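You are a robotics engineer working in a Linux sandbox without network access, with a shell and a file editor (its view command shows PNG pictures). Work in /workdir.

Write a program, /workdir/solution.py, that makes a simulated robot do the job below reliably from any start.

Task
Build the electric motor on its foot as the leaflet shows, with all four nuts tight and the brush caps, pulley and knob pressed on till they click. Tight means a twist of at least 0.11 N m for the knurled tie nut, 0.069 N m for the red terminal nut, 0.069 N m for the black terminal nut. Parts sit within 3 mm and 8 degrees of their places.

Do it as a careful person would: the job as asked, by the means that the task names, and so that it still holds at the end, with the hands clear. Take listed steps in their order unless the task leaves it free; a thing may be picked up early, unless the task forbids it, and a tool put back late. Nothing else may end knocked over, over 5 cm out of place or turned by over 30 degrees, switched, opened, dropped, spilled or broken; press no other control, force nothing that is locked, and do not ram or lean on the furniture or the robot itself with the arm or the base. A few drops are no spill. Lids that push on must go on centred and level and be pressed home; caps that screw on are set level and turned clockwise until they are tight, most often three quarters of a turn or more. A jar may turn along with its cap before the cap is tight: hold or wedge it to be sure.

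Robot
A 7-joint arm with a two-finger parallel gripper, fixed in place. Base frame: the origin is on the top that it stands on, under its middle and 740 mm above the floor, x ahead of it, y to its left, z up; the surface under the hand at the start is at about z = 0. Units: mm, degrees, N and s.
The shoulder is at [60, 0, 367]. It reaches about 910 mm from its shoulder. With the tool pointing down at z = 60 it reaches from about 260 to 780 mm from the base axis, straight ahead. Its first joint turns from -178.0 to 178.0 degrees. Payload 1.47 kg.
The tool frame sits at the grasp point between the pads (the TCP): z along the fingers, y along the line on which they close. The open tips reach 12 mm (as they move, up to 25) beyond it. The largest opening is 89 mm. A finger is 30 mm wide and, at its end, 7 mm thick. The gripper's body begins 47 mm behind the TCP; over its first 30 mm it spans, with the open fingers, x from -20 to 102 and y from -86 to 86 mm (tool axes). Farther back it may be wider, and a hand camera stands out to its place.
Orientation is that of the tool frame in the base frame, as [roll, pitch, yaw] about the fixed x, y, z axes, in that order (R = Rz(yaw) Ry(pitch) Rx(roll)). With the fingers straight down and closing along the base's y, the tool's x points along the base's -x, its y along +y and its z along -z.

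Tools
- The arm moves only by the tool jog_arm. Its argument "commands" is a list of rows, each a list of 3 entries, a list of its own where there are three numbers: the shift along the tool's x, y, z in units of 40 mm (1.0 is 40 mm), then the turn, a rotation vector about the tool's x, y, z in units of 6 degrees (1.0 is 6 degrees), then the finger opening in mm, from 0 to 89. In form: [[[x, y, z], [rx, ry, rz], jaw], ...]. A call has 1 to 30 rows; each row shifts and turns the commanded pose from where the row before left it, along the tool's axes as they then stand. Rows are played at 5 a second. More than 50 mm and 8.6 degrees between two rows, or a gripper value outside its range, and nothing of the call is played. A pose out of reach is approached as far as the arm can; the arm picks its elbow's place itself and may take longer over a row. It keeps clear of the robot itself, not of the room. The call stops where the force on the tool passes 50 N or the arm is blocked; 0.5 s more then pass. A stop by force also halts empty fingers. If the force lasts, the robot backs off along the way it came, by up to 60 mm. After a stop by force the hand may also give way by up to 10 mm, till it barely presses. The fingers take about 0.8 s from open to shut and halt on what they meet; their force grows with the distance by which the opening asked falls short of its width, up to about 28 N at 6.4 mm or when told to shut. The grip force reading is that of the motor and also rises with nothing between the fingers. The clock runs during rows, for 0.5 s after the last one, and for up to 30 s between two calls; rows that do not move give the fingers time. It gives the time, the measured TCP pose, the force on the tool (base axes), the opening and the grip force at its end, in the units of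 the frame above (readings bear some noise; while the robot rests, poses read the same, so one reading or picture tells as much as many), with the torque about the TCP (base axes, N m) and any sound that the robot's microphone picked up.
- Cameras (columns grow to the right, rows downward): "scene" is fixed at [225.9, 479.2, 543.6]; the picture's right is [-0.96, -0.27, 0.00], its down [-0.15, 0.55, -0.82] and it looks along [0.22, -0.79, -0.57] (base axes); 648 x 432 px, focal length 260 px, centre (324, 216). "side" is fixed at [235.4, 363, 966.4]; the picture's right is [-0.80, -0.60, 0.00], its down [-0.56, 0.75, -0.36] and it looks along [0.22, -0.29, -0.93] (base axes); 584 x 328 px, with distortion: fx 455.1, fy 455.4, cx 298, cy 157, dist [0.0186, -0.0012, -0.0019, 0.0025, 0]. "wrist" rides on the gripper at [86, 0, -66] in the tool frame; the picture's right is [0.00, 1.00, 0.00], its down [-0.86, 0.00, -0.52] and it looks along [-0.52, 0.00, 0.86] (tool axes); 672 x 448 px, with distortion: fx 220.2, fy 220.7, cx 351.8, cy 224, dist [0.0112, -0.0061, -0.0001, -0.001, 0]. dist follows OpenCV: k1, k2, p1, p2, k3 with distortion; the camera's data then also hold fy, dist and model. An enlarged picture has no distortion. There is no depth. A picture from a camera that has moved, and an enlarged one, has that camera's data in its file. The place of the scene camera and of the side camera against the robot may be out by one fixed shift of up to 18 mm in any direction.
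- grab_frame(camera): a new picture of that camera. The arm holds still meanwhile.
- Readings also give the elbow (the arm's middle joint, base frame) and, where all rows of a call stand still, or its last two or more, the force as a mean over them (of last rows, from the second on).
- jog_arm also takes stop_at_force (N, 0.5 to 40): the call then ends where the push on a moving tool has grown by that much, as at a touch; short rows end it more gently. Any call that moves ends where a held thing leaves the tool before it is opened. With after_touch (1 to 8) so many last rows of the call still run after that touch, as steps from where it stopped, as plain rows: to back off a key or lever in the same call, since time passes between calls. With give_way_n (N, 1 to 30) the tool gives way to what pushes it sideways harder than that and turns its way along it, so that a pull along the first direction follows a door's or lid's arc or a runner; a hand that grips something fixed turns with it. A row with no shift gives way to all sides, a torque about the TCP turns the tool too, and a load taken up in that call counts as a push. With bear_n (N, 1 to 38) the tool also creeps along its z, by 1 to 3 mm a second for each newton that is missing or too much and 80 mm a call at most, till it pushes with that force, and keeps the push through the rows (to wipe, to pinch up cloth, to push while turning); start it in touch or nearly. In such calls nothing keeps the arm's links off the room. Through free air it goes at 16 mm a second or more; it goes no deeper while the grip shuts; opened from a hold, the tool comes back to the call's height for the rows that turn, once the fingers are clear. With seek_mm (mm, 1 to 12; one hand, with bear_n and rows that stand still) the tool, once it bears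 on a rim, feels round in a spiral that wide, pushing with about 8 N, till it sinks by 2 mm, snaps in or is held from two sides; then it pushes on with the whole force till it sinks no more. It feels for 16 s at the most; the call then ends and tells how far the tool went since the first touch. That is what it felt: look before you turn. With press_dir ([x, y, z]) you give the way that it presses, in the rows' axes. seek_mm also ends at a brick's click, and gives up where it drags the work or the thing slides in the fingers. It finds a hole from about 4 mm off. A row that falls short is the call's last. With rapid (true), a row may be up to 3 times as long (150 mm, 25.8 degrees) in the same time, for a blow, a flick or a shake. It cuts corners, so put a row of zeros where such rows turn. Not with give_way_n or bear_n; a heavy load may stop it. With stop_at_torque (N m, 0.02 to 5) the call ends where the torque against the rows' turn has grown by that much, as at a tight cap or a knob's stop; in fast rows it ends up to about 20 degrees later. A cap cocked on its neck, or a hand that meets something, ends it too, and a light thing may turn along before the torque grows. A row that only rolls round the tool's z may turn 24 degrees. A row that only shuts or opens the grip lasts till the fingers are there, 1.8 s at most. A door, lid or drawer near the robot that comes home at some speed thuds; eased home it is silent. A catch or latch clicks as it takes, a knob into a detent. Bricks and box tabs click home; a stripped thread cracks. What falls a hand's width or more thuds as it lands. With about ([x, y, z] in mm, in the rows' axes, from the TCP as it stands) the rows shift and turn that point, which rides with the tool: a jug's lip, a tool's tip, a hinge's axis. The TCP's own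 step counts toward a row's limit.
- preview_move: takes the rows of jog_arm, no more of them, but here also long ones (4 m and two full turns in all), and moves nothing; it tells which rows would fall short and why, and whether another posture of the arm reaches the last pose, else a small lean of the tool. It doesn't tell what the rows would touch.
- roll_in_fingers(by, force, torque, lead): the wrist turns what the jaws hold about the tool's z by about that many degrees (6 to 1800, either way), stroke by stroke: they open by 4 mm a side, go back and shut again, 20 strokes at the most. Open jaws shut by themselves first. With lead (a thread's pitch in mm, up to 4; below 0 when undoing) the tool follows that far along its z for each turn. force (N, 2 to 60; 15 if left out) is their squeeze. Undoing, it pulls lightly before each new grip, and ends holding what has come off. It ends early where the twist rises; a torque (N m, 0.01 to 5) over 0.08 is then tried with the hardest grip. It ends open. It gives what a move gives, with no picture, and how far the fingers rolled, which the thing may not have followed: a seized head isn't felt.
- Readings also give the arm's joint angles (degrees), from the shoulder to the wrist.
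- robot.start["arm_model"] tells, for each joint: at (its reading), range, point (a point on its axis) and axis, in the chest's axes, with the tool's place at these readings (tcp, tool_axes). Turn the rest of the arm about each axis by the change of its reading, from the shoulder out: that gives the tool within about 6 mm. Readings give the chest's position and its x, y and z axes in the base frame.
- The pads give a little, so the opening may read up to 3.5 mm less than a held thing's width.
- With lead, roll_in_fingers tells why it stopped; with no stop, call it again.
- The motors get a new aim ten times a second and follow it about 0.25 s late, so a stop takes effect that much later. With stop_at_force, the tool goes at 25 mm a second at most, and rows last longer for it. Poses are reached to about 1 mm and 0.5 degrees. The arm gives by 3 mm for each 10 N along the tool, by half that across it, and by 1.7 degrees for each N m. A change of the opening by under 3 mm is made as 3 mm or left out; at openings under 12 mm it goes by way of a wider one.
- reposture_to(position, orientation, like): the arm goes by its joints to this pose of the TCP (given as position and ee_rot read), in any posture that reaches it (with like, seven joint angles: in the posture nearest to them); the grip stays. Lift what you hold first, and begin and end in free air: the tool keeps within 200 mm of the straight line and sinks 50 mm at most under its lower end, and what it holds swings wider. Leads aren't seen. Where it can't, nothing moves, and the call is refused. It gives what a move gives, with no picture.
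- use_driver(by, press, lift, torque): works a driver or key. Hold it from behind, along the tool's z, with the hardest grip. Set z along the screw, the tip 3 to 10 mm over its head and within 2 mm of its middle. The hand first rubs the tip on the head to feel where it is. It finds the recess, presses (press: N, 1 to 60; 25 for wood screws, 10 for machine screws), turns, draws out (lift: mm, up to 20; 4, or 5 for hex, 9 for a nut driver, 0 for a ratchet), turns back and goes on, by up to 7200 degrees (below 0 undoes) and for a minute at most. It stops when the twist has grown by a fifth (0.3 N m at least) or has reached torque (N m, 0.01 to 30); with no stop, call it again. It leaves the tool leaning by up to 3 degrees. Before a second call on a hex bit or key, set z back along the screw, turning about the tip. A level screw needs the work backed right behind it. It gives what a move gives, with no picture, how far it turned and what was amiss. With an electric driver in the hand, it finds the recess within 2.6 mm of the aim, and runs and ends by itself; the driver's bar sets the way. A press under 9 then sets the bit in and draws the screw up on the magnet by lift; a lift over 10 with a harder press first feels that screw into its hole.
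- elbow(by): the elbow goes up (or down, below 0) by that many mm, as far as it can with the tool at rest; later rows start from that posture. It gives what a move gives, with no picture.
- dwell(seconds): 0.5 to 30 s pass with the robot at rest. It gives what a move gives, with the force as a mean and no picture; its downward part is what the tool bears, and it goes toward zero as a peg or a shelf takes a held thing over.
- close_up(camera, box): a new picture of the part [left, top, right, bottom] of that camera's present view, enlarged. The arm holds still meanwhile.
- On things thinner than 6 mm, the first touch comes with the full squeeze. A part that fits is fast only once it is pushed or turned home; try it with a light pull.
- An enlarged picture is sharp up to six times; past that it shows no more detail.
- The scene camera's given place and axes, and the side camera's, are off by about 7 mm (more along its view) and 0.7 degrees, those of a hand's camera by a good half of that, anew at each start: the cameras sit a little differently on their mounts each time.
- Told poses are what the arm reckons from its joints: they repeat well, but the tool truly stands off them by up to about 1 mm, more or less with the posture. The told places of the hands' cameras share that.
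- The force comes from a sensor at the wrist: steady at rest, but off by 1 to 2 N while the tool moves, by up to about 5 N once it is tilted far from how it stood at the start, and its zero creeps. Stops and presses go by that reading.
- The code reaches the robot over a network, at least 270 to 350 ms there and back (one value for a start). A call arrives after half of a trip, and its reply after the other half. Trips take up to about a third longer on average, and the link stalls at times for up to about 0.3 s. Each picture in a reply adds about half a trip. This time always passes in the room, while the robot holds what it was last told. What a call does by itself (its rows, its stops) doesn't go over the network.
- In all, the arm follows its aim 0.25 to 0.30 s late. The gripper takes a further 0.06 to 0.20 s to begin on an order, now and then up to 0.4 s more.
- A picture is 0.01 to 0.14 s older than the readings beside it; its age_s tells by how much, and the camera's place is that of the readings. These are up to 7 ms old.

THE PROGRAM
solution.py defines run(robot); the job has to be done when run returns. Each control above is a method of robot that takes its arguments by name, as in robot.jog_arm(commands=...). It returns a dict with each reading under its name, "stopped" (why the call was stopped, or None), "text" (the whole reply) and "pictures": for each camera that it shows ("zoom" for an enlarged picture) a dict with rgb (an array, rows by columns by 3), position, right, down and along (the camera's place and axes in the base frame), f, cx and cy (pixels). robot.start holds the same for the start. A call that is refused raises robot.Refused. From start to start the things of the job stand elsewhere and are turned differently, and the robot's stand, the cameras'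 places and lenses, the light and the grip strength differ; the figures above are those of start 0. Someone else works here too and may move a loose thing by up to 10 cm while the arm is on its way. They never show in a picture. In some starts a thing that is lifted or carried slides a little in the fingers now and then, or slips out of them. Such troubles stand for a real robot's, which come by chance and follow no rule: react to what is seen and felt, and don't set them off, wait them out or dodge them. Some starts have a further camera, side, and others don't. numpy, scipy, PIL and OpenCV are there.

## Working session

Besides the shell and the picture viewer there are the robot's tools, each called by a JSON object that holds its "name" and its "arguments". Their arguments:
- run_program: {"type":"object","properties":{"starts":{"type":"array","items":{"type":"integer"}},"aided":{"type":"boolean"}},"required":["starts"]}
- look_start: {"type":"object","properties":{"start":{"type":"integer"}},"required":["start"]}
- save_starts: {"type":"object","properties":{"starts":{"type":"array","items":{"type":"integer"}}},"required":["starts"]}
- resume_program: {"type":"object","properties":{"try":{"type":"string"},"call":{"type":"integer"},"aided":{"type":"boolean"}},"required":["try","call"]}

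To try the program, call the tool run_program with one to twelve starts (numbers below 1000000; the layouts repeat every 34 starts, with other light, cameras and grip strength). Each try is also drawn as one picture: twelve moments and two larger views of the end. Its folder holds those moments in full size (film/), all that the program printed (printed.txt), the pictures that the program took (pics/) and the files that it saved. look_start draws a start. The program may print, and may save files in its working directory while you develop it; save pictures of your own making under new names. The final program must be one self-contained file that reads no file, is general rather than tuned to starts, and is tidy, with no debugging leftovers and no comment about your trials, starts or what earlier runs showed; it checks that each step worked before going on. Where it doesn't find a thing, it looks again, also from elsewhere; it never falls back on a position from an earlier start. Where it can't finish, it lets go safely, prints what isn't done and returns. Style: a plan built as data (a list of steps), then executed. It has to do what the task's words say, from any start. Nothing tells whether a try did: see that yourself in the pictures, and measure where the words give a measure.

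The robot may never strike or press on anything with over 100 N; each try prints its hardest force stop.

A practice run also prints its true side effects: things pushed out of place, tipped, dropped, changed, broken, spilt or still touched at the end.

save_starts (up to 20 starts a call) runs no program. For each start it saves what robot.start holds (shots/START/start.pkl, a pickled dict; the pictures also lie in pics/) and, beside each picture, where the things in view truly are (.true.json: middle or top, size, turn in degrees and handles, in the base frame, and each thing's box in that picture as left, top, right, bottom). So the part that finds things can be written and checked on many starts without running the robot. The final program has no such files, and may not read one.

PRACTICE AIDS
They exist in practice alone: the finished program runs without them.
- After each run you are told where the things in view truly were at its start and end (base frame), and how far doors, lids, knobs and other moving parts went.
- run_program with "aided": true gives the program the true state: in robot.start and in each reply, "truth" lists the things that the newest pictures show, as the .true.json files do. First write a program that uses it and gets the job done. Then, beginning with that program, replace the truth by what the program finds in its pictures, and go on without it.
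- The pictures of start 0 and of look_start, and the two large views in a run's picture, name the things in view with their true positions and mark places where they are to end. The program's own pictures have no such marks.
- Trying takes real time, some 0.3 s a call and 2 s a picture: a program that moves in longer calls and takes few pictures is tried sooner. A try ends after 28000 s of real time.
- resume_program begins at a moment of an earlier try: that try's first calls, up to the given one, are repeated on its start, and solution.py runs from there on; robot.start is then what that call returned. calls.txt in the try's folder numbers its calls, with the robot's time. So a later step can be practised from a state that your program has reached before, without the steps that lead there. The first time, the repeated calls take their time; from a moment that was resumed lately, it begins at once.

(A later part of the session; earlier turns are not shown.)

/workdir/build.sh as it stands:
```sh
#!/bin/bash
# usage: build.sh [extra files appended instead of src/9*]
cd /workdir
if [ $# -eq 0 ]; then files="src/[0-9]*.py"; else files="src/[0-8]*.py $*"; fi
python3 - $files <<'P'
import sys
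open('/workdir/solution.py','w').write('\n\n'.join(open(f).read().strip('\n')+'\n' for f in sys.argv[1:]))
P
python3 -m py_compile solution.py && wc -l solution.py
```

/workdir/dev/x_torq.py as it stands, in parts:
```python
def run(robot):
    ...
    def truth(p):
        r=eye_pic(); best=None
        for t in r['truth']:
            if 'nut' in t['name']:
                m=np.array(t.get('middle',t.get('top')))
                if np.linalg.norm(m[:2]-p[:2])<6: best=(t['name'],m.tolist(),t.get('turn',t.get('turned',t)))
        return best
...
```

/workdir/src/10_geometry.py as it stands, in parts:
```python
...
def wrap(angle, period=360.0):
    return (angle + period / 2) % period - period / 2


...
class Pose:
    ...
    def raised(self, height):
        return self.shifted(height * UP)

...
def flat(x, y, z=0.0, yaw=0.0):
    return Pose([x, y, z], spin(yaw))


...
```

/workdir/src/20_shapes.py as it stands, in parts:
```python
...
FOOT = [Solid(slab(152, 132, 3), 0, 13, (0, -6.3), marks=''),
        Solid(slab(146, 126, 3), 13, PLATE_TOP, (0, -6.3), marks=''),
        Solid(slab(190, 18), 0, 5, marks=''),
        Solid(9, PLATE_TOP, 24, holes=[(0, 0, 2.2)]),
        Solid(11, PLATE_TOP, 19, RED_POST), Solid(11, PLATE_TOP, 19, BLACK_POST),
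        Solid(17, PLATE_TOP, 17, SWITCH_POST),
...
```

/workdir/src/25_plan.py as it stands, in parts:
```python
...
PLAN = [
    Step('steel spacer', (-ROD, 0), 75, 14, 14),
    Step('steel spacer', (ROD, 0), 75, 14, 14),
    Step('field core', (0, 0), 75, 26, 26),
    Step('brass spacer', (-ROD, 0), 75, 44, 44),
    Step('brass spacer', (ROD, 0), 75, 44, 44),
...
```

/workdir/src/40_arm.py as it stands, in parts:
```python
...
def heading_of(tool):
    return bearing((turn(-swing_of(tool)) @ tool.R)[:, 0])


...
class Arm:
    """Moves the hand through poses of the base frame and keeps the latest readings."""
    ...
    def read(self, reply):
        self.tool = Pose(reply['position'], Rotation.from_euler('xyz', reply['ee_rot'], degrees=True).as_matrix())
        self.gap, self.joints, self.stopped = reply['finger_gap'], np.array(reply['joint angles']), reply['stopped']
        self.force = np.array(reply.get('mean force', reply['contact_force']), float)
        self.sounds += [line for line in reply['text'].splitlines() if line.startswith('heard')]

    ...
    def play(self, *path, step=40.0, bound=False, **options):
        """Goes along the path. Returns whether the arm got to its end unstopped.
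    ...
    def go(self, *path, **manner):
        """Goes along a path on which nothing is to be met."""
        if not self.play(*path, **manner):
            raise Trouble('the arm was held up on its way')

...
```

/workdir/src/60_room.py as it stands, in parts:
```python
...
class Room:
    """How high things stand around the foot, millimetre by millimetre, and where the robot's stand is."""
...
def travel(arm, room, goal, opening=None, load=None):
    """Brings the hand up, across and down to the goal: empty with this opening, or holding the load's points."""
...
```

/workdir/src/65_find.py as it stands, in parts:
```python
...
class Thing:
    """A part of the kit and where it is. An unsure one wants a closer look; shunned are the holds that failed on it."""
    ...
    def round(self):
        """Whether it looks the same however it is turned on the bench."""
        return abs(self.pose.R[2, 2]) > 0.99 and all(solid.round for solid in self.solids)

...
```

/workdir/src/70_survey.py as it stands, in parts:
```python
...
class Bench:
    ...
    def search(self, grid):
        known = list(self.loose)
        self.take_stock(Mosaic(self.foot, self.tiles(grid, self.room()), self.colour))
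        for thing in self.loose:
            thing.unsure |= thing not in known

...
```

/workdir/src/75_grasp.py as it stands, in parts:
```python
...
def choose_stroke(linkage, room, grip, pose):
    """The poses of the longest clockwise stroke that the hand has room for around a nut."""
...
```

{"name": "resume_program", "arguments": {"try": "041_start174", "call": 1057, "aided": true}}

```text
start 174: the program crashed; ended at 2536 s after 4 calls; force stops 0; side effects: none; picture: runs/042_start174/film.png
truly, at the start (base frame, mm): steel spacer middle [162.0, 406.0, 6.0], turned 140.0 degrees; brass spacer middle [323.0, 353.0, 8.0], turned 164.0 degrees; steel spacer middle [370.0, 207.0, 6.0], turned 121.0 degrees; brass spacer middle [237.0, 238.0, 8.0], turned 82.0 degrees; field core middle [8.0, 373.0, 9.0], turned 57.0 degrees; field coil middle [257.0, 86.0, 22.0], turned -93.0 degrees; motor armature middle [214.0, 186.0, 43.0], turned 28.0 degrees; brush plate middle [619.0, 273.0, 15.0], turned 24.0 degrees; copper switch wheel middle [607.0, 118.0, 6.0], turned -115.0 degrees; knurled tie nut middle [374.0, 393.0, 5.0], turned 25.0 degrees; knurled tie nut middle [588.0, 195.0, 5.0], turned -73.0 degrees; brush cap middle [398.0, 55.0, 8.0], turned 124.0 degrees; brush cap middle [690.0, 145.0, 8.0], turned -14.0 degrees; teal motor pulley middle [722.0, 381.0, 7.0], turned 179.0 degrees; cream switch knob middle [545.0, 175.0, 7.0], turned 111.0 degrees; red terminal nut middle [417.0, 186.0, 6.0], turned -123.0 degrees
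truly, at the end (base frame, mm): steel spacer middle [493.0, 297.0, 20.0], turned 130.0 degrees; brass spacer middle [408.0, 297.0, 52.0], turned 154.0 degrees; steel spacer middle [408.0, 297.0, 20.0], turned 91.0 degrees; brass spacer middle [493.0, 297.0, 52.0], turned 62.0 degrees; field core middle [450.0, 310.0, 35.0], turned 0.0 degrees; field coil middle [450.0, 338.0, 36.0], turned 0.0 degrees; motor armature middle [450.0, 297.0, 59.0], turned 19.0 degrees; brush plate middle [451.0, 296.0, 65.0], turned 0.0 degrees; copper switch wheel middle [498.0, 244.0, 23.0], turned -155.0 degrees; knurled tie nut middle [408.0, 297.0, 68.0], turned -74.0 degrees; knurled tie nut middle [492.0, 297.0, 68.0], turned -76.0 degrees; brush cap middle [451.0, 309.0, 74.0], turned -167.0 degrees; brush cap middle [451.0, 283.0, 74.0], turned 63.0 degrees; teal motor pulley middle [450.0, 297.0, 99.0], turned -174.0 degrees; cream switch knob middle [498.0, 245.0, 36.0], turned 111.0 degrees; red terminal nut middle [392.0, 245.0, 25.0], turned -139.0 degrees
Traceback (most recent call last):
  File "solution.py", line 2065, in run
    print(s.part,'before',truth(nut.pose.p))
                          ~~~~~^^^^^^^^^^^^
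  File "solution.py", line 2058, in truth
    if np.linalg.norm(m[:2]-p[:2])<6: best=(t['name'],m.tolist(),t.get('turn',t.get('turned',t)))
                      ~^^^^
IndexError: too many indices for array: array is 0-dimensional, but 1 were indexed
```

```bash
cd /workdir; f=$(ls shots/*/pics/*wrist*.true.json | head -1); python3 -c "
import json;d=json.load(open('$f'));print(type(d)); print(json.dumps(d)[:700])"
```

```text
<class 'dict'>
{"time_s": 0.0, "things": [{"name": "steel spacer", "centre": [511.0, 187.0, 6.0], "size": [14.0, 14.0, 12.0], "yaw": -116.0, "tilt": 0, "foot_top_z": [0.0, 12.0], "box": [515, 183, 527, 192]}, {"name": "brass spacer", "centre": [315.0, 92.0, 8.0], "size": [14.0, 14.0, 16.0], "yaw": 31.0, "tilt": 0, "foot_top_z": [0.0, 16.0], "box": [503, 57, 519, 70]}, {"name": "steel spacer", "centre": [393.0, 292.0, 6.0], "size": [14.0, 14.0, 12.0], "yaw": 119.0, "tilt": 0, "foot_top_z": [0.0, 12.0], "box": [601, 117, 617, 127]}, {"name": "brass spacer", "centre": [784.0, 182.0, 8.0], "size": [14.0, 14.0, 16.0], "yaw": 110.0, "tilt": 0, "foot_top_z": [0.0, 16.0], "box": [473, 283, 481, 291]}, {"name": "fi
```

```bash
cd /workdir; sed -i "s/m=np.array(t.get('middle',t.get('top')))/m=np.array(t['centre'])/; s/t.get('turn',t.get('turned',t))/t['yaw']/" dev/x_torq.py; ./build.sh dev/x_torq.py
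```

```text
2073 solution.py
```

{"name": "resume_program", "arguments": {"try": "041_start174", "call": 1057, "aided": true}}

```text
start 174: the program ran to its end; ended at 2913 s after 220 calls; force stops 0; side effects: none; picture: runs/043_start174/film.png
truly, at the start (base frame, mm): steel spacer middle [162.0, 406.0, 6.0], turned 140.0 degrees; brass spacer middle [323.0, 353.0, 8.0], turned 164.0 degrees; steel spacer middle [370.0, 207.0, 6.0], turned 121.0 degrees; brass spacer middle [237.0, 238.0, 8.0], turned 82.0 degrees; field core middle [8.0, 373.0, 9.0], turned 57.0 degrees; field coil middle [257.0, 86.0, 22.0], turned -93.0 degrees; motor armature middle [214.0, 186.0, 43.0], turned 28.0 degrees; brush plate middle [619.0, 273.0, 15.0], turned 24.0 degrees; copper switch wheel middle [607.0, 118.0, 6.0], turned -115.0 degrees; knurled tie nut middle [374.0, 393.0, 5.0], turned 25.0 degrees; knurled tie nut middle [588.0, 195.0, 5.0], turned -73.0 degrees; brush cap middle [398.0, 55.0, 8.0], turned 124.0 degrees; brush cap middle [690.0, 145.0, 8.0], turned -14.0 degrees; teal motor pulley middle [722.0, 381.0, 7.0], turned 179.0 degrees; cream switch knob middle [545.0, 175.0, 7.0], turned 111.0 degrees; red terminal nut middle [417.0, 186.0, 6.0], turned -123.0 degrees
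truly, at the end (base frame, mm): field core middle [450.0, 310.0, 35.0], turned 0.0 degrees; field coil middle [450.0, 338.0, 36.0], turned 0.0 degrees; motor armature middle [450.0, 297.0, 59.0], turned 19.0 degrees; brush plate middle [451.0, 296.0, 65.0], turned 0.0 degrees; copper switch wheel middle [498.0, 244.0, 23.0], turned -155.0 degrees; knurled tie nut middle [408.0, 297.0, 68.0], turned -81.0 degrees; knurled tie nut middle [492.0, 297.0, 68.0], turned -54.0 degrees; brush cap middle [451.0, 309.0, 74.0], turned -167.0 degrees; teal motor pulley middle [450.0, 297.0, 99.0], turned -174.0 degrees; cream switch knob middle [498.0, 245.0, 36.0], turned 111.0 degrees; red terminal nut middle [392.0, 245.0, 25.0], turned -140.0 degrees; black terminal nut middle [436.0, 245.0, 25.0], turned -79.0 degrees; brush block middle [252.0, 342.0, 6.0], turned -37.0 degrees; brush plate rest middle [619.0, 273.0, 5.0], turned 24.0 degrees; armature block middle [140.0, 337.0, 6.0], turned 0.0 degrees; electric motor leaflet middle [336.0, 556.0, 133.0], turned -1.0 degrees
turned -6.1 torque [-0.28, 0.02, 0.05] ('knurled tie nut', [492.0, 297.0, 68.0], -76.0)
  way -1 thr 0.15 stopped False hand turned -14.7 torque [-0.2, 0.0, 0.01] ('knurled tie nut', [492.0, 297.0, 68.0], -68.0)
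  way -1 thr 0.18 stopped False hand turned -14.9 torque [-0.31, 0.0, -0.04] ('knurled tie nut', [492.0, 297.0, 68.0], -54.0)
black nut before ('black terminal nut', [436.0, 245.0, 25.0], -75.0)
  way 1 thr 0.069 stopped True hand turned 0.4 torque [-0.34, -0.04, -0.04] ('black terminal nut', [436.0, 245.0, 25.0], -75.0)
  way 1 thr 0.1 stopped True hand turned 4.1 torque [-0.15, 0.06, 0.05] ('black terminal nut', [436.0, 245.0, 25.0], -79.0)
  way 1 thr 0.13 stopped True hand turned 0.4 torque [-0.26, -0.02, 0.03] ('black terminal nut', [436.0, 245.0, 25.0], -79.0)
  way -1 thr 0.05 stopped True hand turned -0.5 torque [-0.27, -0.01, 0.04] ('black terminal nut', [436.0, 245.0, 25.0], -79.0)
  way -1 thr 0.069 stopped True hand turned -0.7 torque [-0.28, -0.02, 0.08] ('black terminal nut', [436.0, 245.0, 25.0], -79.0)
  way -1 thr 0.09 stopped True hand turned -0.4 torque [-0.25, -0.07, 0.11] ('black terminal nut', [436.0, 245.0, 25.0], -79.0)
  way -1 thr 0.11 stopped True hand turned -0.5 torque [-0.24, -0.02, 0.16] ('black terminal nut', [436.0, 245.0, 25.0], -79.0)
  way -1 thr 0.13 stopped True hand turned -0.9 torque [-0.34, 0.03, 0.01] ('black terminal nut', [436.0, 245.0, 25.0], -79.0)
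red nut before ('red terminal nut', [392.0, 245.0, 25.0], -139.0)
  way 1 thr 0.069 stopped True hand turned 0.4 torque [-0.29, -0.04, -0.03] ('red terminal nut', [392.0, 245.0, 25.0], -139.0)
  way 1 thr 0.1 stopped True hand turned 0.4 torque [-0.31, 0.0, -0.1] ('red terminal nut', [392.0, 245.0, 25.0], -139.0)
  way 1 thr 0.13 stopped True hand turned 6.0 torque [-0.29, -0.04, 0.03] ('red terminal nut', [392.0, 245.0, 25.0], -143.0)
  way -1 thr 0.05 stopped True hand turned -0.4 torque [-0.29, 0.16, 0.09] ('red terminal nut', [392.0, 245.0, 25.0], -142.0)
  way -1 thr 0.069 stopped True hand turned -0.5 torque [-0.22, -0.05, 0.08] ('red terminal nut', [392.0, 245.0, 25.0], -142.0)
  way -1 thr 0.09 stopped True hand turned -0.6 torque [-0.33, -0.06, 0.08] ('red terminal nut', [392.0, 245.0, 25.0], -142.0)
  way -1 thr 0.11 stopped True hand turned -0.6 torque [-0.34, -0.01, 0.06] ('red terminal nut', [392.0, 245.0, 25.0], -141.0)
  way -1 thr 0.13 stopped True hand turned -0.9 torque [-0.32, -0.03, 0.08] ('red terminal nut', [392.0, 245.0, 25.0], -140.0)
```

```bash
cd /workdir; cat runs/043_start174/printed.txt | head -30
```

```text
tie nut before ('knurled tie nut', [408.0, 297.0, 68.0], -74.0)
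  way 1 thr 0.11 stopped True hand turned 0.4 torque [-0.3, 0.08, -0.05] ('knurled tie nut', [408.0, 297.0, 68.0], -75.0)
  way 1 thr 0.14 stopped False hand turned 14.9 torque [-0.22, 0.02, 0.09] ('knurled tie nut', [408.0, 297.0, 68.0], -80.0)
  way 1 thr 0.17 stopped False hand turned 14.7 torque [-0.25, 0.14, 0.12] ('knurled tie nut', [408.0, 297.0, 68.0], -82.0)
  way -1 thr 0.07 stopped True hand turned -0.5 torque [-0.33, 0.06, 0.11] ('knurled tie nut', [408.0, 297.0, 68.0], -82.0)
  way -1 thr 0.09 stopped True hand turned -0.4 torque [-0.23, 0.13, 0.1] ('knurled tie nut', [408.0, 297.0, 68.0], -82.0)
  way -1 thr 0.11 stopped True hand turned -0.4 torque [-0.26, 0.07, 0.11] ('knurled tie nut', [408.0, 297.0, 68.0], -82.0)
  way -1 thr 0.13 stopped True hand turned -0.4 torque [-0.18, 0.06, 0.11] ('knurled tie nut', [408.0, 297.0, 68.0], -82.0)
  way -1 thr 0.15 stopped True hand turned -0.8 torque [-0.23, 0.1, 0.03] ('knurled tie nut', [408.0, 297.0, 68.0], -82.0)
  way -1 thr 0.18 stopped False hand turned -14.7 torque [-0.25, 0.09, -0.1] ('knurled tie nut', [408.0, 297.0, 68.0], -81.0)
tie nut before ('knurled tie nut', [492.0, 297.0, 68.0], -76.0)
  way 1 thr 0.11 stopped True hand turned 0.3 torque [-0.22, 0.05, -0.03] ('knurled tie nut', [492.0, 297.0, 68.0], -77.0)
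  way 1 thr 0.14 stopped True hand turned 0.4 torque [-0.27, 0.11, -0.06] ('knurled tie nut', [492.0, 297.0, 68.0], -77.0)
  way 1 thr 0.17 stopped True hand turned 1.0 torque [-0.21, 0.07, -0.04] ('knurled tie nut', [492.0, 297.0, 68.0], -78.0)
  way -1 thr 0.07 stopped True hand turned -5.4 torque [-0.28, 0.07, 0.12] ('knurled tie nut', [492.0, 297.0, 68.0], -77.0)
  way -1 thr 0.09 stopped True hand turned -1.0 torque [-0.27, -0.02, 0.06] ('knurled tie nut', [492.0, 297.0, 68.0], -77.0)
  way -1 thr 0.11 stopped True hand turned -3.6 torque [-0.26, 0.05, 0.06] ('knurled tie nut', [492.0, 297.0, 68.0], -77.0)
  way -1 thr 0.13 stopped True hand turned -6.1 torque [-0.28, 0.02, 0.05] ('knurled tie nut', [492.0, 297.0, 68.0], -76.0)
  way -1 thr 0.15 stopped False hand turned -14.7 torque [-0.2, 0.0, 0.01] ('knurled tie nut', [492.0, 297.0, 68.0], -68.0)
  way -1 thr 0.18 stopped False hand turned -14.9 torque [-0.31, 0.0, -0.04] ('knurled tie nut', [492.0, 297.0, 68.0], -54.0)
black nut before ('black terminal nut', [436.0, 245.0, 25.0], -75.0)
  way 1 thr 0.069 stopped True hand turned 0.4 torque [-0.34, -0.04, -0.04] ('black terminal nut', [436.0, 245.0, 25.0], -75.0)
  way 1 thr 0.1 stopped True hand turned 4.1 torque [-0.15, 0.06, 0.05] ('black terminal nut', [436.0, 245.0, 25.0], -79.0)
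  way 1 thr 0.13 stopped True hand turned 0.4 torque [-0.26, -0.02, 0.03] ('black terminal nut', [436.0, 245.0, 25.0], -79.0)
  way -1 thr 0.05 stopped True hand turned -0.5 torque [-0.27, -0.01, 0.04] ('black terminal nut', [436.0, 245.0, 25.0], -79.0)
  way -1 thr 0.069 stopped True hand turned -0.7 torque [-0.28, -0.02, 0.08] ('black terminal nut', [436.0, 245.0, 25.0], -79.0)
  way -1 thr 0.09 stopped True hand turned -0.4 torque [-0.25, -0.07, 0.11] ('black terminal nut', [436.0, 245.0, 25.0], -79.0)
  way -1 thr 0.11 stopped True hand turned -0.5 torque [-0.24, -0.02, 0.16] ('black terminal nut', [436.0, 245.0, 25.0], -79.0)
  way -1 thr 0.13 stopped True hand turned -0.9 torque [-0.34, 0.03, 0.01] ('black terminal nut', [436.0, 245.0, 25.0], -79.0)
red nut before ('red terminal nut', [392.0, 245.0, 25.0], -139.0)
```

```bash
cd /workdir; cat > dev/x_torq.py <<'E'
def run(robot):
    arm=Arm(robot)
    foot=flat(450.3,296.7,0,0)
    built=[Thing(s.part,foot*flat(*s.at,s.seat)) for s in PLAN]
    def truth(p):
        for t in robot.grab_frame(camera='wrist')['truth']:
            if 'nut' in t['name'] and np.linalg.norm(np.array(t['centre'])[:2]-p[:2])<6: return t['yaw']
    for i in (8,15):
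        s,nut=PLAN[i],built[i]
        room=Room(foot,0,[(foot,FOOT)]+[t.body for t in built if t is not nut]); full=Room(foot,0,[(foot,FOOT)]+[t.body for t in built])
        stroke=choose_stroke(arm.linkage,room,nut.grip,nut.pose); k=len(stroke)//2; mid=stroke[k]; op=nut.grip.width+6
        travel(arm,full,mid.raised(25),op)
        y0=truth(nut.pose.p); print(s.part,'before',y0,len(stroke))
        arm.play(stroke[k+6],None,step=4,stop_at_force=6); arm.go(0,None,bound=True)
        arm.play(*stroke[k-8:k+6][::-1],None,bound=True)
        print('loosened',truth(nut.pose.p)-y0)
        arm.go(op,None); arm.go(stroke[k-8],None); arm.go(0,None,bound=True); robot.dwell(seconds=3)
        for thr in (.025,.04,.055,.069,.085,.1,.11,.125,.14,.16,.18,.2):
            for rep in range(2):
              for n in range(6):
                r=robot.jog_arm(commands=[[[0,0,0],[0,0,.15],0]]*20,stop_at_torque=thr); arm.read(r); arm.aim=arm.tool
                st=bool(r['stopped'])
                if st or thr>.12: break
              y=truth(nut.pose.p)
              print('  thr',thr,'stopped',st,n,'angle',y-y0,'hand',round(heading_of(arm.tool)-heading_of(mid),1))
              arm.go(op,None); arm.go(stroke[k-8+rep],None); arm.go(0,None,bound=True); robot.dwell(seconds=3)
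        arm.go(op,None); arm.go(mid.raised(25),None,step=10)
E
./build.sh dev/x_torq.py
```

```text
2075 solution.py
```

{"name": "resume_program", "arguments": {"try": "041_start174", "call": 1057, "aided": true}}

```text
start 174: the program ran to its end; ended at 3164 s after 316 calls; force stops 0; side effects: none; picture: runs/044_start174/film.png
truly, at the start (base frame, mm): steel spacer middle [162.0, 406.0, 6.0], turned 140.0 degrees; brass spacer middle [323.0, 353.0, 8.0], turned 164.0 degrees; steel spacer middle [370.0, 207.0, 6.0], turned 121.0 degrees; brass spacer middle [237.0, 238.0, 8.0], turned 82.0 degrees; field core middle [8.0, 373.0, 9.0], turned 57.0 degrees; field coil middle [257.0, 86.0, 22.0], turned -93.0 degrees; motor armature middle [214.0, 186.0, 43.0], turned 28.0 degrees; brush plate middle [619.0, 273.0, 15.0], turned 24.0 degrees; copper switch wheel middle [607.0, 118.0, 6.0], turned -115.0 degrees; knurled tie nut middle [374.0, 393.0, 5.0], turned 25.0 degrees; knurled tie nut middle [588.0, 195.0, 5.0], turned -73.0 degrees; brush cap middle [398.0, 55.0, 8.0], turned 124.0 degrees; brush cap middle [690.0, 145.0, 8.0], turned -14.0 degrees; teal motor pulley middle [722.0, 381.0, 7.0], turned 179.0 degrees; cream switch knob middle [545.0, 175.0, 7.0], turned 111.0 degrees; red terminal nut middle [417.0, 186.0, 6.0], turned -123.0 degrees
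truly, at the end (base frame, mm): field core middle [450.0, 310.0, 35.0], turned 0.0 degrees; field coil middle [450.0, 338.0, 36.0], turned 0.0 degrees; brush plate middle [451.0, 296.0, 65.0], turned 0.0 degrees; copper switch wheel middle [498.0, 244.0, 23.0], turned -155.0 degrees; knurled tie nut middle [408.0, 297.0, 68.0], turned -84.0 degrees; knurled tie nut middle [492.0, 297.0, 68.0], turned -76.0 degrees; brush cap middle [451.0, 309.0, 74.0], turned -167.0 degrees; teal motor pulley middle [450.0, 297.0, 99.0], turned -174.0 degrees; cream switch knob middle [498.0, 245.0, 36.0], turned 111.0 degrees; red terminal nut middle [392.0, 245.0, 25.0], turned -139.0 degrees; black terminal nut middle [436.0, 245.0, 25.0], turned -79.0 degrees; brush plate rest middle [619.0, 273.0, 5.0], turned 24.0 degrees; brush block middle [252.0, 342.0, 6.0], turned -37.0 degrees; armature block middle [140.0, 337.0, 6.0], turned 0.0 degrees; electric motor leaflet middle [336.0, 556.0, 133.0], turned -1.0 degrees; large gear middle [830.0, 222.0, 12.0], turned 0.0 degrees
tie nut before -74.0 15
loosened 0.0
  thr 0.025 stopped True 0 angle 0.0 hand -35.0
  thr 0.025 stopped True 0 angle 0.0 hand -35.1
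  thr 0.04 stopped True 0 angle 0.0 hand 34.9
  thr 0.04 stopped True 0 angle 1.0 hand -35.2
  thr 0.055 stopped True 0 angle 2.0 hand 35.0
  thr 0.055 stopped True 0 angle 2.0 hand -35.5
  thr 0.069 stopped True 0 angle 3.0 hand 35.0
  thr 0.069 stopped True 0 angle 3.0 hand -35.4
  thr 0.085 stopped True 0 angle 3.0 hand 28.7
  thr 0.085 stopped True 0 angle 3.0 hand -34.9
  thr 0.1 stopped True 0 angle 3.0 hand 26.6
  thr 0.1 stopped True 0 angle 3.0 hand -35.6
  thr 0.11 stopped True 0 angle 3.0 hand 27.6
  thr 0.11 stopped True 0 angle 3.0 hand -35.8
  thr 0.125 stopped True 0 angle 3.0 hand 26.7
  thr 0.125 stopped True 0 angle 3.0 hand -35.4
  thr 0.14 stopped True 0 angle 0.0 hand 22.7
  thr 0.14 stopped True 0 angle 0.0 hand -40.3
  thr 0.16 stopped True 0 angle -1.0 hand 20.9
  thr 0.16 stopped False 0 angle -6.0 hand -52.4
  thr 0.18 stopped False 0 angle -7.0 hand 17.0
  thr 0.18 stopped True 0 angle -8.0 hand -49.8
  thr 0.2 stopped False 0 angle -8.0 hand 17.2
  thr 0.2 stopped False 0 angle -10.0 hand -52.7
black nut before -75.0 13
loosened 5.0
  thr 0.025 stopped True 0 angle 5.0 hand -25.0
  thr 0.025 stopped True 0 angle 4.0 hand -25.5
  thr 0.04 stopped True 0 angle 4.0 hand -30.0
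  thr 0.04 stopped True 0 angle 3.0 hand -25.3
  thr 0.055 stopped True 0 angle 3.0 hand -29.7
  thr 0.055 stopped True 0 angle 3.0 hand -25.4
  thr 0.069 stopped True 0 angle 2.0 hand -30.2
  thr 0.069 stopped True 0 angle 2.0 hand -25.4
  thr 0.085 stopped True 0 angle 2.0 hand -30.6
  thr 0.085 stopped True 0 angle 1.0 hand -25.6
  thr 0.1 stopped True 0 angle 0.0 hand -30.3
  thr 0.1 stopped True 0 angle -1.0 hand -26.2
  thr 0.11 stopped True 0 angle -2.0 hand -30.6
  thr 0.11 stopped True 0 angle -3.0 hand -25.6
  thr 0.125 stopped True 0 angle -4.0 hand -31.1
  thr 0.125 stopped True 0 angle -4.0 hand -25.4
  thr 0.14 stopped True 0 angle -3.0 hand -30.3
  thr 0.14 stopped True 0 angle -4.0 hand -25.6
  thr 0.16 stopped True 0 angle -3.0 hand -31.1
  thr 0.16 stopped True 0 angle -4.0 hand -26.7
  thr 0.18 stopped True 0 angle -4.0 hand -41.7
  thr 0.18 stopped True 0 angle -4.0 hand -26.0
  thr 0.2 stopped True 0 angle -4.0 hand -43.8
  thr 0.2 stopped False 0 angle -4.0 hand -42.2
```

```bash
cd /workdir; cat runs/044_start174/printed.txt | head -30
```

```text
tie nut before -74.0 15
loosened 0.0
  thr 0.025 stopped True 0 angle 0.0 hand -35.0
  thr 0.025 stopped True 0 angle 0.0 hand -35.1
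  thr 0.04 stopped True 0 angle 0.0 hand 34.9
  thr 0.04 stopped True 0 angle 1.0 hand -35.2
  thr 0.055 stopped True 0 angle 2.0 hand 35.0
  thr 0.055 stopped True 0 angle 2.0 hand -35.5
  thr 0.069 stopped True 0 angle 3.0 hand 35.0
  thr 0.069 stopped True 0 angle 3.0 hand -35.4
  thr 0.085 stopped True 0 angle 3.0 hand 28.7
  thr 0.085 stopped True 0 angle 3.0 hand -34.9
  thr 0.1 stopped True 0 angle 3.0 hand 26.6
  thr 0.1 stopped True 0 angle 3.0 hand -35.6
  thr 0.11 stopped True 0 angle 3.0 hand 27.6
  thr 0.11 stopped True 0 angle 3.0 hand -35.8
  thr 0.125 stopped True 0 angle 3.0 hand 26.7
  thr 0.125 stopped True 0 angle 3.0 hand -35.4
  thr 0.14 stopped True 0 angle 0.0 hand 22.7
  thr 0.14 stopped True 0 angle 0.0 hand -40.3
  thr 0.16 stopped True 0 angle -1.0 hand 20.9
  thr 0.16 stopped False 0 angle -6.0 hand -52.4
  thr 0.18 stopped False 0 angle -7.0 hand 17.0
  thr 0.18 stopped True 0 angle -8.0 hand -49.8
  thr 0.2 stopped False 0 angle -8.0 hand 17.2
  thr 0.2 stopped False 0 angle -10.0 hand -52.7
black nut before -75.0 13
loosened 5.0
  thr 0.025 stopped True 0 angle 5.0 hand -25.0
  thr 0.025 stopped True 0 angle 4.0 hand -25.5
```

```bash
cd /workdir; cat > dev/x_torq.py <<'E'
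def run(robot):
    arm=Arm(robot)
    foot=flat(450.3,296.7,0,0)
    built=[Thing(s.part,foot*flat(*s.at,s.seat)) for s in PLAN]
    def truth(p):
        for t in robot.grab_frame(camera='wrist')['truth']:
            if 'nut' in t['name'] and np.linalg.norm(np.array(t['centre'])[:2]-p[:2])<6: return t['yaw']
    for i in (9,16):
        s,nut=PLAN[i],built[i]
        room=Room(foot,0,[(foot,FOOT)]+[t.body for t in built if t is not nut]); full=Room(foot,0,[(foot,FOOT)]+[t.body for t in built])
        stroke=choose_stroke(arm.linkage,room,nut.grip,nut.pose); op=nut.grip.width+6
        travel(arm,full,stroke[-1].raised(25),op)
        y0=truth(nut.pose.p); print(s.part,'before',y0,len(stroke))
        ang=lambda:wrap(truth(nut.pose.p)-y0)
        for n in range(8):
            arm.play(stroke[-1],None,step=4,stop_at_force=6); arm.go(0,None,bound=True)
            arm.read(robot.jog_arm(commands=[[[0,0,0],[0,0,-.25],0]]*30)); arm.aim=arm.tool
            a=ang(); print('loosened',a); arm.go(op,None)
            if a>60: break
        arm.go(stroke[0],None); arm.go(0,None,bound=True); robot.dwell(seconds=2)
        for thr in (.02,.03,.04,.055,.069,.085,.1,.11,.125,.14,.16,.18):
              out=[]
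              for n in range(6):
                r=robot.jog_arm(commands=[[[0,0,0],[0,0,.2],0]]*25,stop_at_torque=thr); arm.read(r); arm.aim=arm.tool
                st=bool(r['stopped']); out.append((int(st),int(ang())))
                arm.go(op,None); arm.go(stroke[n%3],None); arm.go(0,None,bound=True); robot.dwell(seconds=2)
                if len(out)>1 and (out[-1][0] and out[-2][0] or thr>.13): break
              print('  thr',thr,out,arm.sounds)
        arm.go(op,None); arm.go(arm.aim.raised(25),None,step=10)
E
./build.sh dev/x_torq.py
```

```text
2077 solution.py
```

{"name": "resume_program", "arguments": {"try": "041_start174", "call": 1057, "aided": true}}

```text
start 174: the program ran to its end; ended at 3171 s after 344 calls; force stops 0; side effects: none; picture: runs/045_start174/film.png
truly, at the start (base frame, mm): steel spacer middle [162.0, 406.0, 6.0], turned 140.0 degrees; brass spacer middle [323.0, 353.0, 8.0], turned 164.0 degrees; steel spacer middle [370.0, 207.0, 6.0], turned 121.0 degrees; brass spacer middle [237.0, 238.0, 8.0], turned 82.0 degrees; field core middle [8.0, 373.0, 9.0], turned 57.0 degrees; field coil middle [257.0, 86.0, 22.0], turned -93.0 degrees; motor armature middle [214.0, 186.0, 43.0], turned 28.0 degrees; brush plate middle [619.0, 273.0, 15.0], turned 24.0 degrees; copper switch wheel middle [607.0, 118.0, 6.0], turned -115.0 degrees; knurled tie nut middle [374.0, 393.0, 5.0], turned 25.0 degrees; knurled tie nut middle [588.0, 195.0, 5.0], turned -73.0 degrees; brush cap middle [398.0, 55.0, 8.0], turned 124.0 degrees; brush cap middle [690.0, 145.0, 8.0], turned -14.0 degrees; teal motor pulley middle [722.0, 381.0, 7.0], turned 179.0 degrees; cream switch knob middle [545.0, 175.0, 7.0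], turned 111.0 degrees; red terminal nut middle [417.0, 186.0, 6.0], turned -123.0 degrees
truly, at the end (base frame, mm): brass spacer middle [408.0, 297.0, 52.0], turned 154.0 degrees; field core middle [450.0, 310.0, 35.0], turned 0.0 degrees; field coil middle [450.0, 338.0, 36.0], turned 0.0 degrees; motor armature middle [450.0, 297.0, 59.0], turned 19.0 degrees; brush plate middle [451.0, 296.0, 65.0], turned 0.0 degrees; copper switch wheel middle [498.0, 244.0, 23.0], turned -155.0 degrees; knurled tie nut middle [408.0, 297.0, 68.0], turned -74.0 degrees; knurled tie nut middle [492.0, 297.0, 68.0], turned -80.0 degrees; brush cap middle [451.0, 309.0, 74.0], turned -167.0 degrees; brush cap middle [451.0, 283.0, 74.0], turned 63.0 degrees; teal motor pulley middle [450.0, 297.0, 99.0], turned -174.0 degrees; cream switch knob middle [498.0, 245.0, 36.0], turned 111.0 degrees; red terminal nut middle [392.0, 245.0, 25.0], turned -143.0 degrees; black terminal nut middle [436.0, 245.0, 25.0], turned -75.0 degrees; brush block middle [252.0, 342.0, 6.0], turned -37.0 degrees; brush plate rest middle [619.0, 273.0, 5.0], turned 24.0 degrees
tie nut before -76.0 16
loosened 44.0
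loosened 89.0
  thr 0.02 [(0, 59), (1, 59), (1, 43)] []
  thr 0.03 [(1, 42), (1, 29)] []
  thr 0.04 [(1, 28), (1, 27)] []
  thr 0.055 [(1, 26), (1, 25)] []
  thr 0.069 [(1, 23), (1, 21)] []
  thr 0.085 [(1, 17), (1, 16)] []
  thr 0.1 [(1, 10), (1, 10)] []
  thr 0.11 [(1, 9), (1, 9)] []
  thr 0.125 [(1, 8), (1, 7)] []
  thr 0.14 [(1, 3), (1, 2)] []
  thr 0.16 [(1, 0), (1, -1)] []
  thr 0.18 [(0, -2), (0, -4)] []
red nut before -139.0 19
loosened 45.0
loosened 90.0
  thr 0.02 [(1, 74), (0, 44), (1, 42), (1, 42)] []
  thr 0.03 [(1, 21), (1, 20)] []
  thr 0.04 [(1, 19), (1, 19)] []
  thr 0.055 [(1, 14), (1, 9)] []
  thr 0.069 [(1, 8), (1, 8)] []
  thr 0.085 [(1, 7), (1, 7)] []
  thr 0.1 [(1, 5), (1, 5)] []
  thr 0.11 [(1, 4), (1, 5)] []
  thr 0.125 [(1, -3), (1, -3)] []
  thr 0.14 [(1, -3), (1, -3)] []
  thr 0.16 [(1, -4), (1, -3)] []
  thr 0.18 [(1, -4), (1, -4)] []
```

```bash
cd /workdir; grep -h TROUBLE runs/03[49]_*/trace.txt | sed -E 's/^#[0-9]+ t[0-9]+ //; s/\[.*//' | sort | uniq -c | sort -rn; for f in runs/03[49]_*/trace.txt runs/040_*/trace.txt; do grep -B12 -A14 "does not go on" $f | cut -c1-190 | head -32 | sed "s|^|$(echo $f | cut -c6-17) |"; done | head -90
```

```text
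     15 TROUBLE there is no room to take it in set_part carry_out g 
      7 TROUBLE the arm was held up on its way in swing travel carry 
      7 TROUBLE it is not where it was in pick set_part carry_out 
      3 TROUBLE the arm was held up on its way in go travel carry 
      2 TROUBLE the hand has no room at its place in insert set_part carry_out 
      2 TROUBLE it slipped out of the fingers in mind_hold thread insert 
      1 TROUBLE the way is blocked in plan_route travel carry 
      1 TROUBLE the red nut could not be fitted in carry_out g run 
      1 TROUBLE the fingers did not close on it in close_on pick set_part 
      1 TROUBLE the carbon brush could not be fitted in carry_out g run 
040_start138 #1306 t2482   EXAMINE brush cap True o155 views 3 clarity 0.81 at [  -0.67 -141.12    0.  ] lean 0.0 was [   0. -140.    0.] 0.0 paint 0.71
040_start138 #1306 t2482   grip brush cap at [  -1. -141.    0.] tilt 0 lean 0 world 0 twist 1 margin 12 touch 12.0
040_start138 #1310 t2492   fit pick o156 sup 0.98 n 99 d [-0.14 -0.06  0.  ] [0. 0. 0.]
040_start138 #1314 t2498   fit pick o157 sup 0.98 n 65 d [-0.   -0.16  0.  ] [0. 0. 0.]
040_start138 #1319 t2507   gauge carry brush cap o158 rise -0.5 clarity 0.79 
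040_start138 #1321 t2513    play {'stop_at_force': 4} part [  0.95 -12.52  74.8 ] F [1.  0.4 0. ] gap 14.0 stopped in row 14: the force ['heard: thud']
040_start138 #1322 t2531    play {'bear_n': 4, 'seek_mm': 2} part [  0.56 -11.3   74.3 ] F [0.72 0.38 2.97] gap 14.0 None ['heard: thud']
040_start138 #1323 t2532    play {'stop_at_force': 4} part [ -0.29 -11.58  74.8 ] F [1.1 0.7 0.3] gap 14.0 stopped in row 4: the force  ['heard: thud']
040_start138 #1324 t2542    play {'bear_n': 4, 'seek_mm': 3} part [ -4.2 -13.2  74.9] F [ 0.76 -0.68  2.8 ] gap 14.0 stopped in row 3: it sank an ['heard: thud']
040_start138 #1325 t2543    play {'stop_at_force': 4} part [ -3.43 -12.9   74.5 ] F [1.4 0.4 0.6] gap 14.0 stopped in row 5: the force  ['heard: thud']
040_start138 #1326 t2561    play {'bear_n': 4, 'seek_mm': 4} part [  1.51 -12.54  70.4 ] F [ 0.77 -0.03  3.09] gap 14.0 None ['heard: thud']
040_start138 #1327 t2563    play {'stop_at_force': 4} part [  0.91 -12.34  70.4 ] F [ 0.5 -0.4  1.3] gap 14.0 stopped in row 4: the force  ['heard: thud']
040_start138 #1327 t2563 TROUBLE it does not go on in thread insert set_part [  1. -12. 100.] 14.0 stopped in row 4: the force on the tool changed by as much as was asked; the commanded pose now lies on 
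040_start138 #1334 t2573   gauge carry brush cap o159 rise -0.5 clarity 0.78 
040_start138 #1337 t2581    play {'stop_at_force': 4} part [  0.66 -12.47  74.5 ] F [1.3 0.1 0.4] gap 14.0 stopped in row 14: the force ['heard: thud']
040_start138 #1338 t2598    play {'bear_n': 4, 'seek_mm': 2} part [  0.12 -11.83  74.2 ] F [0.57 0.33 3.06] gap 14.0 None ['heard: thud']
040_start138 #1339 t2600    play {'stop_at_force': 4} part [  0.57 -11.75  74.4 ] F [1.1 0.3 1.1] gap 14.0 stopped in row 4: the force  ['heard: thud']
040_start138 #1340 t2605    play {'bear_n': 4, 'seek_mm': 3} part [ -0.1  -12.53  66.8 ] F [ 0.37 -0.43  2.29] gap 14.0 stopped in row 3: it sank an ['heard: thud']
040_start138 #1341 t2607    play {'stop_at_force': 4} part [  0.12 -12.55  66.8 ] F [0.9 0.3 1.8] gap 14.0 None ['heard: thud']
040_start138 #1344 t2610   gauge check brush cap o160 rise -1.0 clarity 0.78 
040_start138 #1349 t2621    play {'stop_at_force': 4} part [ -2.47 -20.48 107.6 ] F [ 1.3 -0.1 -0.1] gap 0.0 stopped in row 8: the force  ['heard: thud']
040_start138 #1350 t2623    play {'bear_n': 12} part [ -0.63 -21.47 105.8 ] F [-3.02  0.01 10.77] gap 0.0 None ['heard: snap']
040_start138 #1351 t2625    play {} part [ -3.04 -21.18 118.4 ] F [ 1.4  0.1 -0.8] gap 0.0 None ['heard: snap']
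040_start138 #1353 t2627   gauge check brush cap o161 rise -0.5 clarity 0.79 
040_start138 #1353 t2627 STEP 14 pulley sounds ['heard: thud', 'heard: snap']
040_start138 #1353 t2627   grip pulley at [ 222. -173.    0.] tilt 0 lean 0 world 0 twist 3 margin 12 touch 7.5
040_start138 #1357 t2636   fit pick o162 sup 0.67 n 222 d [0.03 0.23 0.  ] [0. 0. 0.]
040_start144 #2218 t4641   grip brush plate at [163.  87.   9.] tilt 0 lean 0 world 0 twist -26 margin 12 touch 3.25
040_start144 #2222 t4651   fit pick o240 sup 0.95 n 412 d [-0.46 -0.2   0.  ] [0.   0.   0.06]
040_start144 #2226 t4658   fit pick o241 sup 0.9 n 356 d [0.06 0.05 0.  ] [ 0.    0.   -0.06]
040_start144 #2231 t4666   gauge carry brush plate o242 rise -0.5 clarity 0.73 
040_start144 #2234 t4672    play {} part [ -1.43  -1.52 108.9 ] F [-1.8 -1.6 12.2] gap 48.1 None 
040_start144 #2236 t4675    play {'stop_at_force': 4} part [ -0.56  -1.36 108.7 ] F [-0.2 -0.7  1.1] gap 48.1 stopped in row 4: the force  
040_start144 #2237 t4692    play {'bear_n': 4, 'seek_mm': 2} part [ -0.33  -1.89 108.3 ] F [-0.62 -0.88  3.98] gap 48.1 None 
040_start144 #2238 t4694    play {'stop_at_force': 4} part [ -0.33  -1.89 108.4 ] F [-0.2 -0.3  0.6] gap 48.1 stopped in row 5: the force  
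040_start144 #2239 t4711    play {'bear_n': 4, 'seek_mm': 3} part [ -0.92  -0.53 107.  ] F [-0.79 -1.07  4.04] gap 48.1 None 
040_start144 #2240 t4713    play {'stop_at_force': 4} part [ -0.42  -0.26 106.5 ] F [-0.1 -0.3 -0.1] gap 48.1 stopped in row 4: the force  
040_start144 #2241 t4731    play {'bear_n': 4, 'seek_mm': 4} part [ -1.2   -0.29 104.6 ] F [-0.25 -0.58  3.89] gap 48.1 None 
040_start144 #2242 t4732    play {'stop_at_force': 4} part [ -1.16  -0.63 104.8 ] F [-0.7 -0.5  2.2] gap 48.1 stopped in row 4: the force  
040_start144 #2242 t4732 TROUBLE it does not go on in thread insert set_part [ -1.  -1. 124.] 48.1 stopped in row 4: the force on the tool changed by as much as was asked; the commanded pose now lies on 
040_start144 #2249 t4742   gauge carry brush plate o243 rise 0.0 clarity 0.73 
040_start144 #2254 t4750    play {'stop_at_force': 4} part [ -2.    -1.89 105.4 ] F [-0.2 -0.4  0.2] gap 48.1 stopped in row 3: the force  
040_start144 #2255 t4768    play {'bear_n': 4, 'seek_mm': 2} part [ -2.53  -2.39 104.7 ] F [-0.2  -0.61  3.93] gap 48.1 None 
040_start144 #2256 t4769    play {'stop_at_force': 4} part [ -3.06  -2.39 104.8 ] F [-0.5 -0.1  1.9] gap 48.1 stopped in row 4: the force  
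040_start144 #2257 t4787    play {'bear_n': 4, 'seek_mm': 3} part [ -0.39  -2.26 104.5 ] F [-0.23 -0.57  3.82] gap 48.1 None 
040_start144 #2258 t4789    play {'stop_at_force': 4} part [ -0.59  -2.59 104.5 ] F [-0.4  0.   2. ] gap 48.1 stopped in row 4: the force  
040_start144 #2259 t4806    play {'bear_n': 4, 'seek_mm': 4} part [ -0.36  -1.53 104.5 ] F [-0.25 -0.5   3.87] gap 48.1 None 
040_start144 #2260 t4808    play {'stop_at_force': 4} part [ -0.36  -1.36 104.7 ] F [-0.7 -0.7  1.7] gap 48.1 stopped in row 4: the force  
040_start144 #2260 t4808 TROUBLE it does not go on in thread insert set_part [ -1.  -2. 124.] 48.1 stopped in row 4: the force on the tool changed by as much as was asked; the commanded pose now lies on 
040_start144 #2267 t4819   gauge carry brush plate o244 rise 1.0 clarity 0.77 
040_start144 #2269 t4824    play {'stop_at_force': 3} part [  79.71 -258.63    3.7 ] F [-0.5 -0.5  0.2] gap 48.1 stopped in row 9: the force  
040_start144 #2284 t4848   EXAMINE brush plate True o247 views 3 clarity 0.67 at [  79.35 -258.81    0.  ] lean 0.0 was [  80. -260.    0.] 0.0 paint 0.71
040_start144 #2284 t4848   grip brush plate at [  79. -259.    0.] tilt 0 lean 0 world 0 twist 2 margin 12 touch 2.5
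040_start144 #2288 t4857   fit pick o248 sup 0.99 n 412 d [0.13 0.23 0.  ] [ 0.   -0.    0.26]
040_start144 #2291 t4865    play {'stop_at_force': 3} part [  79.63 -259.07   20.5 ] F [-0.3 -0.3  0.6] gap 62.4 stopped in row 11: the force 
040_start144 #2294 t4868   fit pick o249 sup 0.94 n 371 d [-0.31 -0.13  0.  ] [ 0.   -0.    0.06]
040_start144 #2299 t4876   gauge carry brush plate o250 rise -0.5 clarity 0.74 
040_start144 #2304 t4885    play {'stop_at_force': 4} part [ -2.33  -2.23 105.2 ] F [ 0.  -0.2  0.2] gap 48.1 stopped in row 3: the force  
040_start144 #2305 t4902    play {'bear_n': 4, 'seek_mm': 2} part [ -4.53  -2.08 104.8 ] F [-0.36 -0.42  3.83] gap 48.1 None 
```

```bash
cd /workdir; cat > dev/s1.py <<'E'
import re,glob,sys,collections
C=collections.defaultdict(list)
for f in sorted(sum((glob.glob('runs/%s/trace.txt'%g) for g in sys.argv[1:]),[])):
    kind=None; seq=[]
    for l in open(f):
        m=re.search(r'STEP (\d+) (.*) sounds',l)
        if m:
            if kind: C[kind].append((f[5:17],seq))
            kind=m.group(2); seq=[]
        m=re.search(r"play \{'(stop_at_force': 4|bear_n': 4, 'seek_mm': (\d))\} part \[(.*?)\].*gap (\S+)",l)
        if m and float(m.group(4))>1:
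            p=[float(x) for x in m.group(3).split()]
            seq.append((m.group(2),p))
    C[kind].append((f[5:17],seq))
for k,v in C.items():
    print(k,len(v),sorted(collections.Counter(sum(1 for s in q if s[0]) for _,q in v).items()))
for r,q in C['brush cap']:
    if sum(1 for s in q if s[0])>=2: print(r,' '.join(('S%s'%s if s else 'd')+'(%.1f,%.1f,%.1f)'%(p[0],abs(p[1])-13,p[2]) for s,p in q))
E
python3 dev/s1.py '03[0-49]_*' '040_*' | cut -c1-260
```

```text
steel spacer 97 [(0, 92), (1, 5)]
field core 48 [(0, 30), (1, 17), (2, 1)]
brass spacer 95 [(0, 89), (1, 6)]
field coil 46 [(0, 40), (1, 4), (2, 2)]
armature 45 [(0, 40), (1, 5)]
brush plate 44 [(0, 39), (1, 4), (31, 1)]
tie nut 86 [(0, 80), (1, 6)]
carbon brush 83 [(0, 62), (1, 21)]
brush cap 76 [(0, 20), (1, 40), (2, 12), (3, 2), (4, 1), (5, 1)]
pulley 38 [(0, 37), (1, 1)]
black nut 38 [(0, 36), (1, 2)]
red nut 38 [(0, 37), (1, 1)]
switch wheel 36 [(0, 36)]
switch knob 35 [(0, 30), (1, 5)]
031_start68/ d(0.0,-0.8,74.6) S2(0.5,0.3,74.1) d(0.4,0.6,74.2) S3(0.3,0.8,66.8) d(0.1,0.7,66.7)
031_start70/ d(1.2,0.3,74.9) S2(1.5,-0.1,74.5) d(1.6,-0.2,74.6) S3(0.6,-1.3,67.2) d(0.6,-1.2,67.1)
031_start72/ d(0.5,-0.3,74.8) S2(0.0,0.3,74.3) d(-0.6,0.9,74.5) S3(-0.4,3.2,70.6) d(0.0,3.1,70.6) S4(-0.3,1.9,66.8) d(-0.1,1.8,66.8)
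032_start103 d(1.1,-0.5,74.6) S2(2.3,-1.4,74.3) d(1.9,-1.5,74.4) S3(-0.3,0.4,66.8) d(-0.2,0.4,66.7)
032_start79/ d(0.3,0.1,74.8) S2(1.5,1.3,71.0) d(1.4,1.3,71.0) S3(-0.8,1.4,66.0) d(-0.7,1.4,66.0)
032_start80/ d(0.9,0.9,74.9) S2(1.6,1.2,74.6) d(2.0,1.0,74.8) S3(-0.2,-0.8,67.1) d(-0.0,-0.8,67.1)
033_start86/ d(0.7,-0.3,74.3) S2(-2.4,-0.6,72.0) d(-2.5,-0.8,70.9) S3(-0.2,2.6,70.7) d(0.8,2.2,70.7) S4(-2.3,0.6,70.4) d(-2.5,0.1,70.4) d(0.8,-0.4,74.4) S2(-0.8,0.9,66.8) d(-0.4,0.7,66.8)
034_start122 d(0.5,0.5,74.9) S2(1.3,1.2,74.4) d(1.4,1.2,74.5) S3(-0.0,-0.2,67.3) d(0.1,-0.3,67.3)
034_start122 d(0.3,-0.8,74.4) S2(-0.5,-0.3,74.4) d(-0.9,-0.3,74.5) S3(-0.2,1.1,66.6) d(-0.1,0.9,66.6)
034_start94/ d(-0.4,0.6,74.8) S2(-0.9,1.5,74.5) d(-1.1,1.5,74.6) S3(2.7,-1.7,70.9) d(2.6,-1.6,70.9) S4(1.2,-0.5,67.3) d(1.1,-0.4,67.3)
034_start94/ d(0.1,-0.1,74.9) S2(-0.2,0.2,74.5) d(-0.7,0.4,74.6) S3(1.1,1.0,67.1) d(0.9,0.8,67.1)
034_start95/ d(1.0,-0.2,74.7) S2(2.1,-0.8,70.7) d(1.8,-1.0,70.7) S3(0.1,-1.6,67.0) d(0.3,-1.5,67.0)
034_start96/ d(-0.0,0.8,75.0) S2(0.8,1.2,74.5) d(0.8,0.7,74.6) S3(0.8,-0.7,67.1) d(0.7,-0.6,67.0)
040_start138 d(1.1,1.0,74.6) S2(1.0,-0.5,74.1) d(1.1,-1.1,74.4) S3(-0.8,0.5,66.5) d(-0.7,0.5,66.5)
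040_start138 d(0.9,-0.5,74.8) S2(0.6,-1.7,74.3) d(-0.3,-1.4,74.8) S3(-4.2,0.2,74.9) d(-3.4,-0.1,74.5) S4(1.5,-0.5,70.4) d(0.9,-0.7,70.4) d(0.7,-0.5,74.5) S2(0.1,-1.2,74.2) d(0.6,-1.2,74.4) S3(-0.1,-0.5,66.8) d(0.1,-0.4,66.8)
040_start150 d(0.6,0.9,74.5) S2(-0.3,-0.6,74.4) d(-0.7,-0.5,74.6) S3(-1.3,-0.4,68.4) d(-1.4,-0.1,66.4)
```

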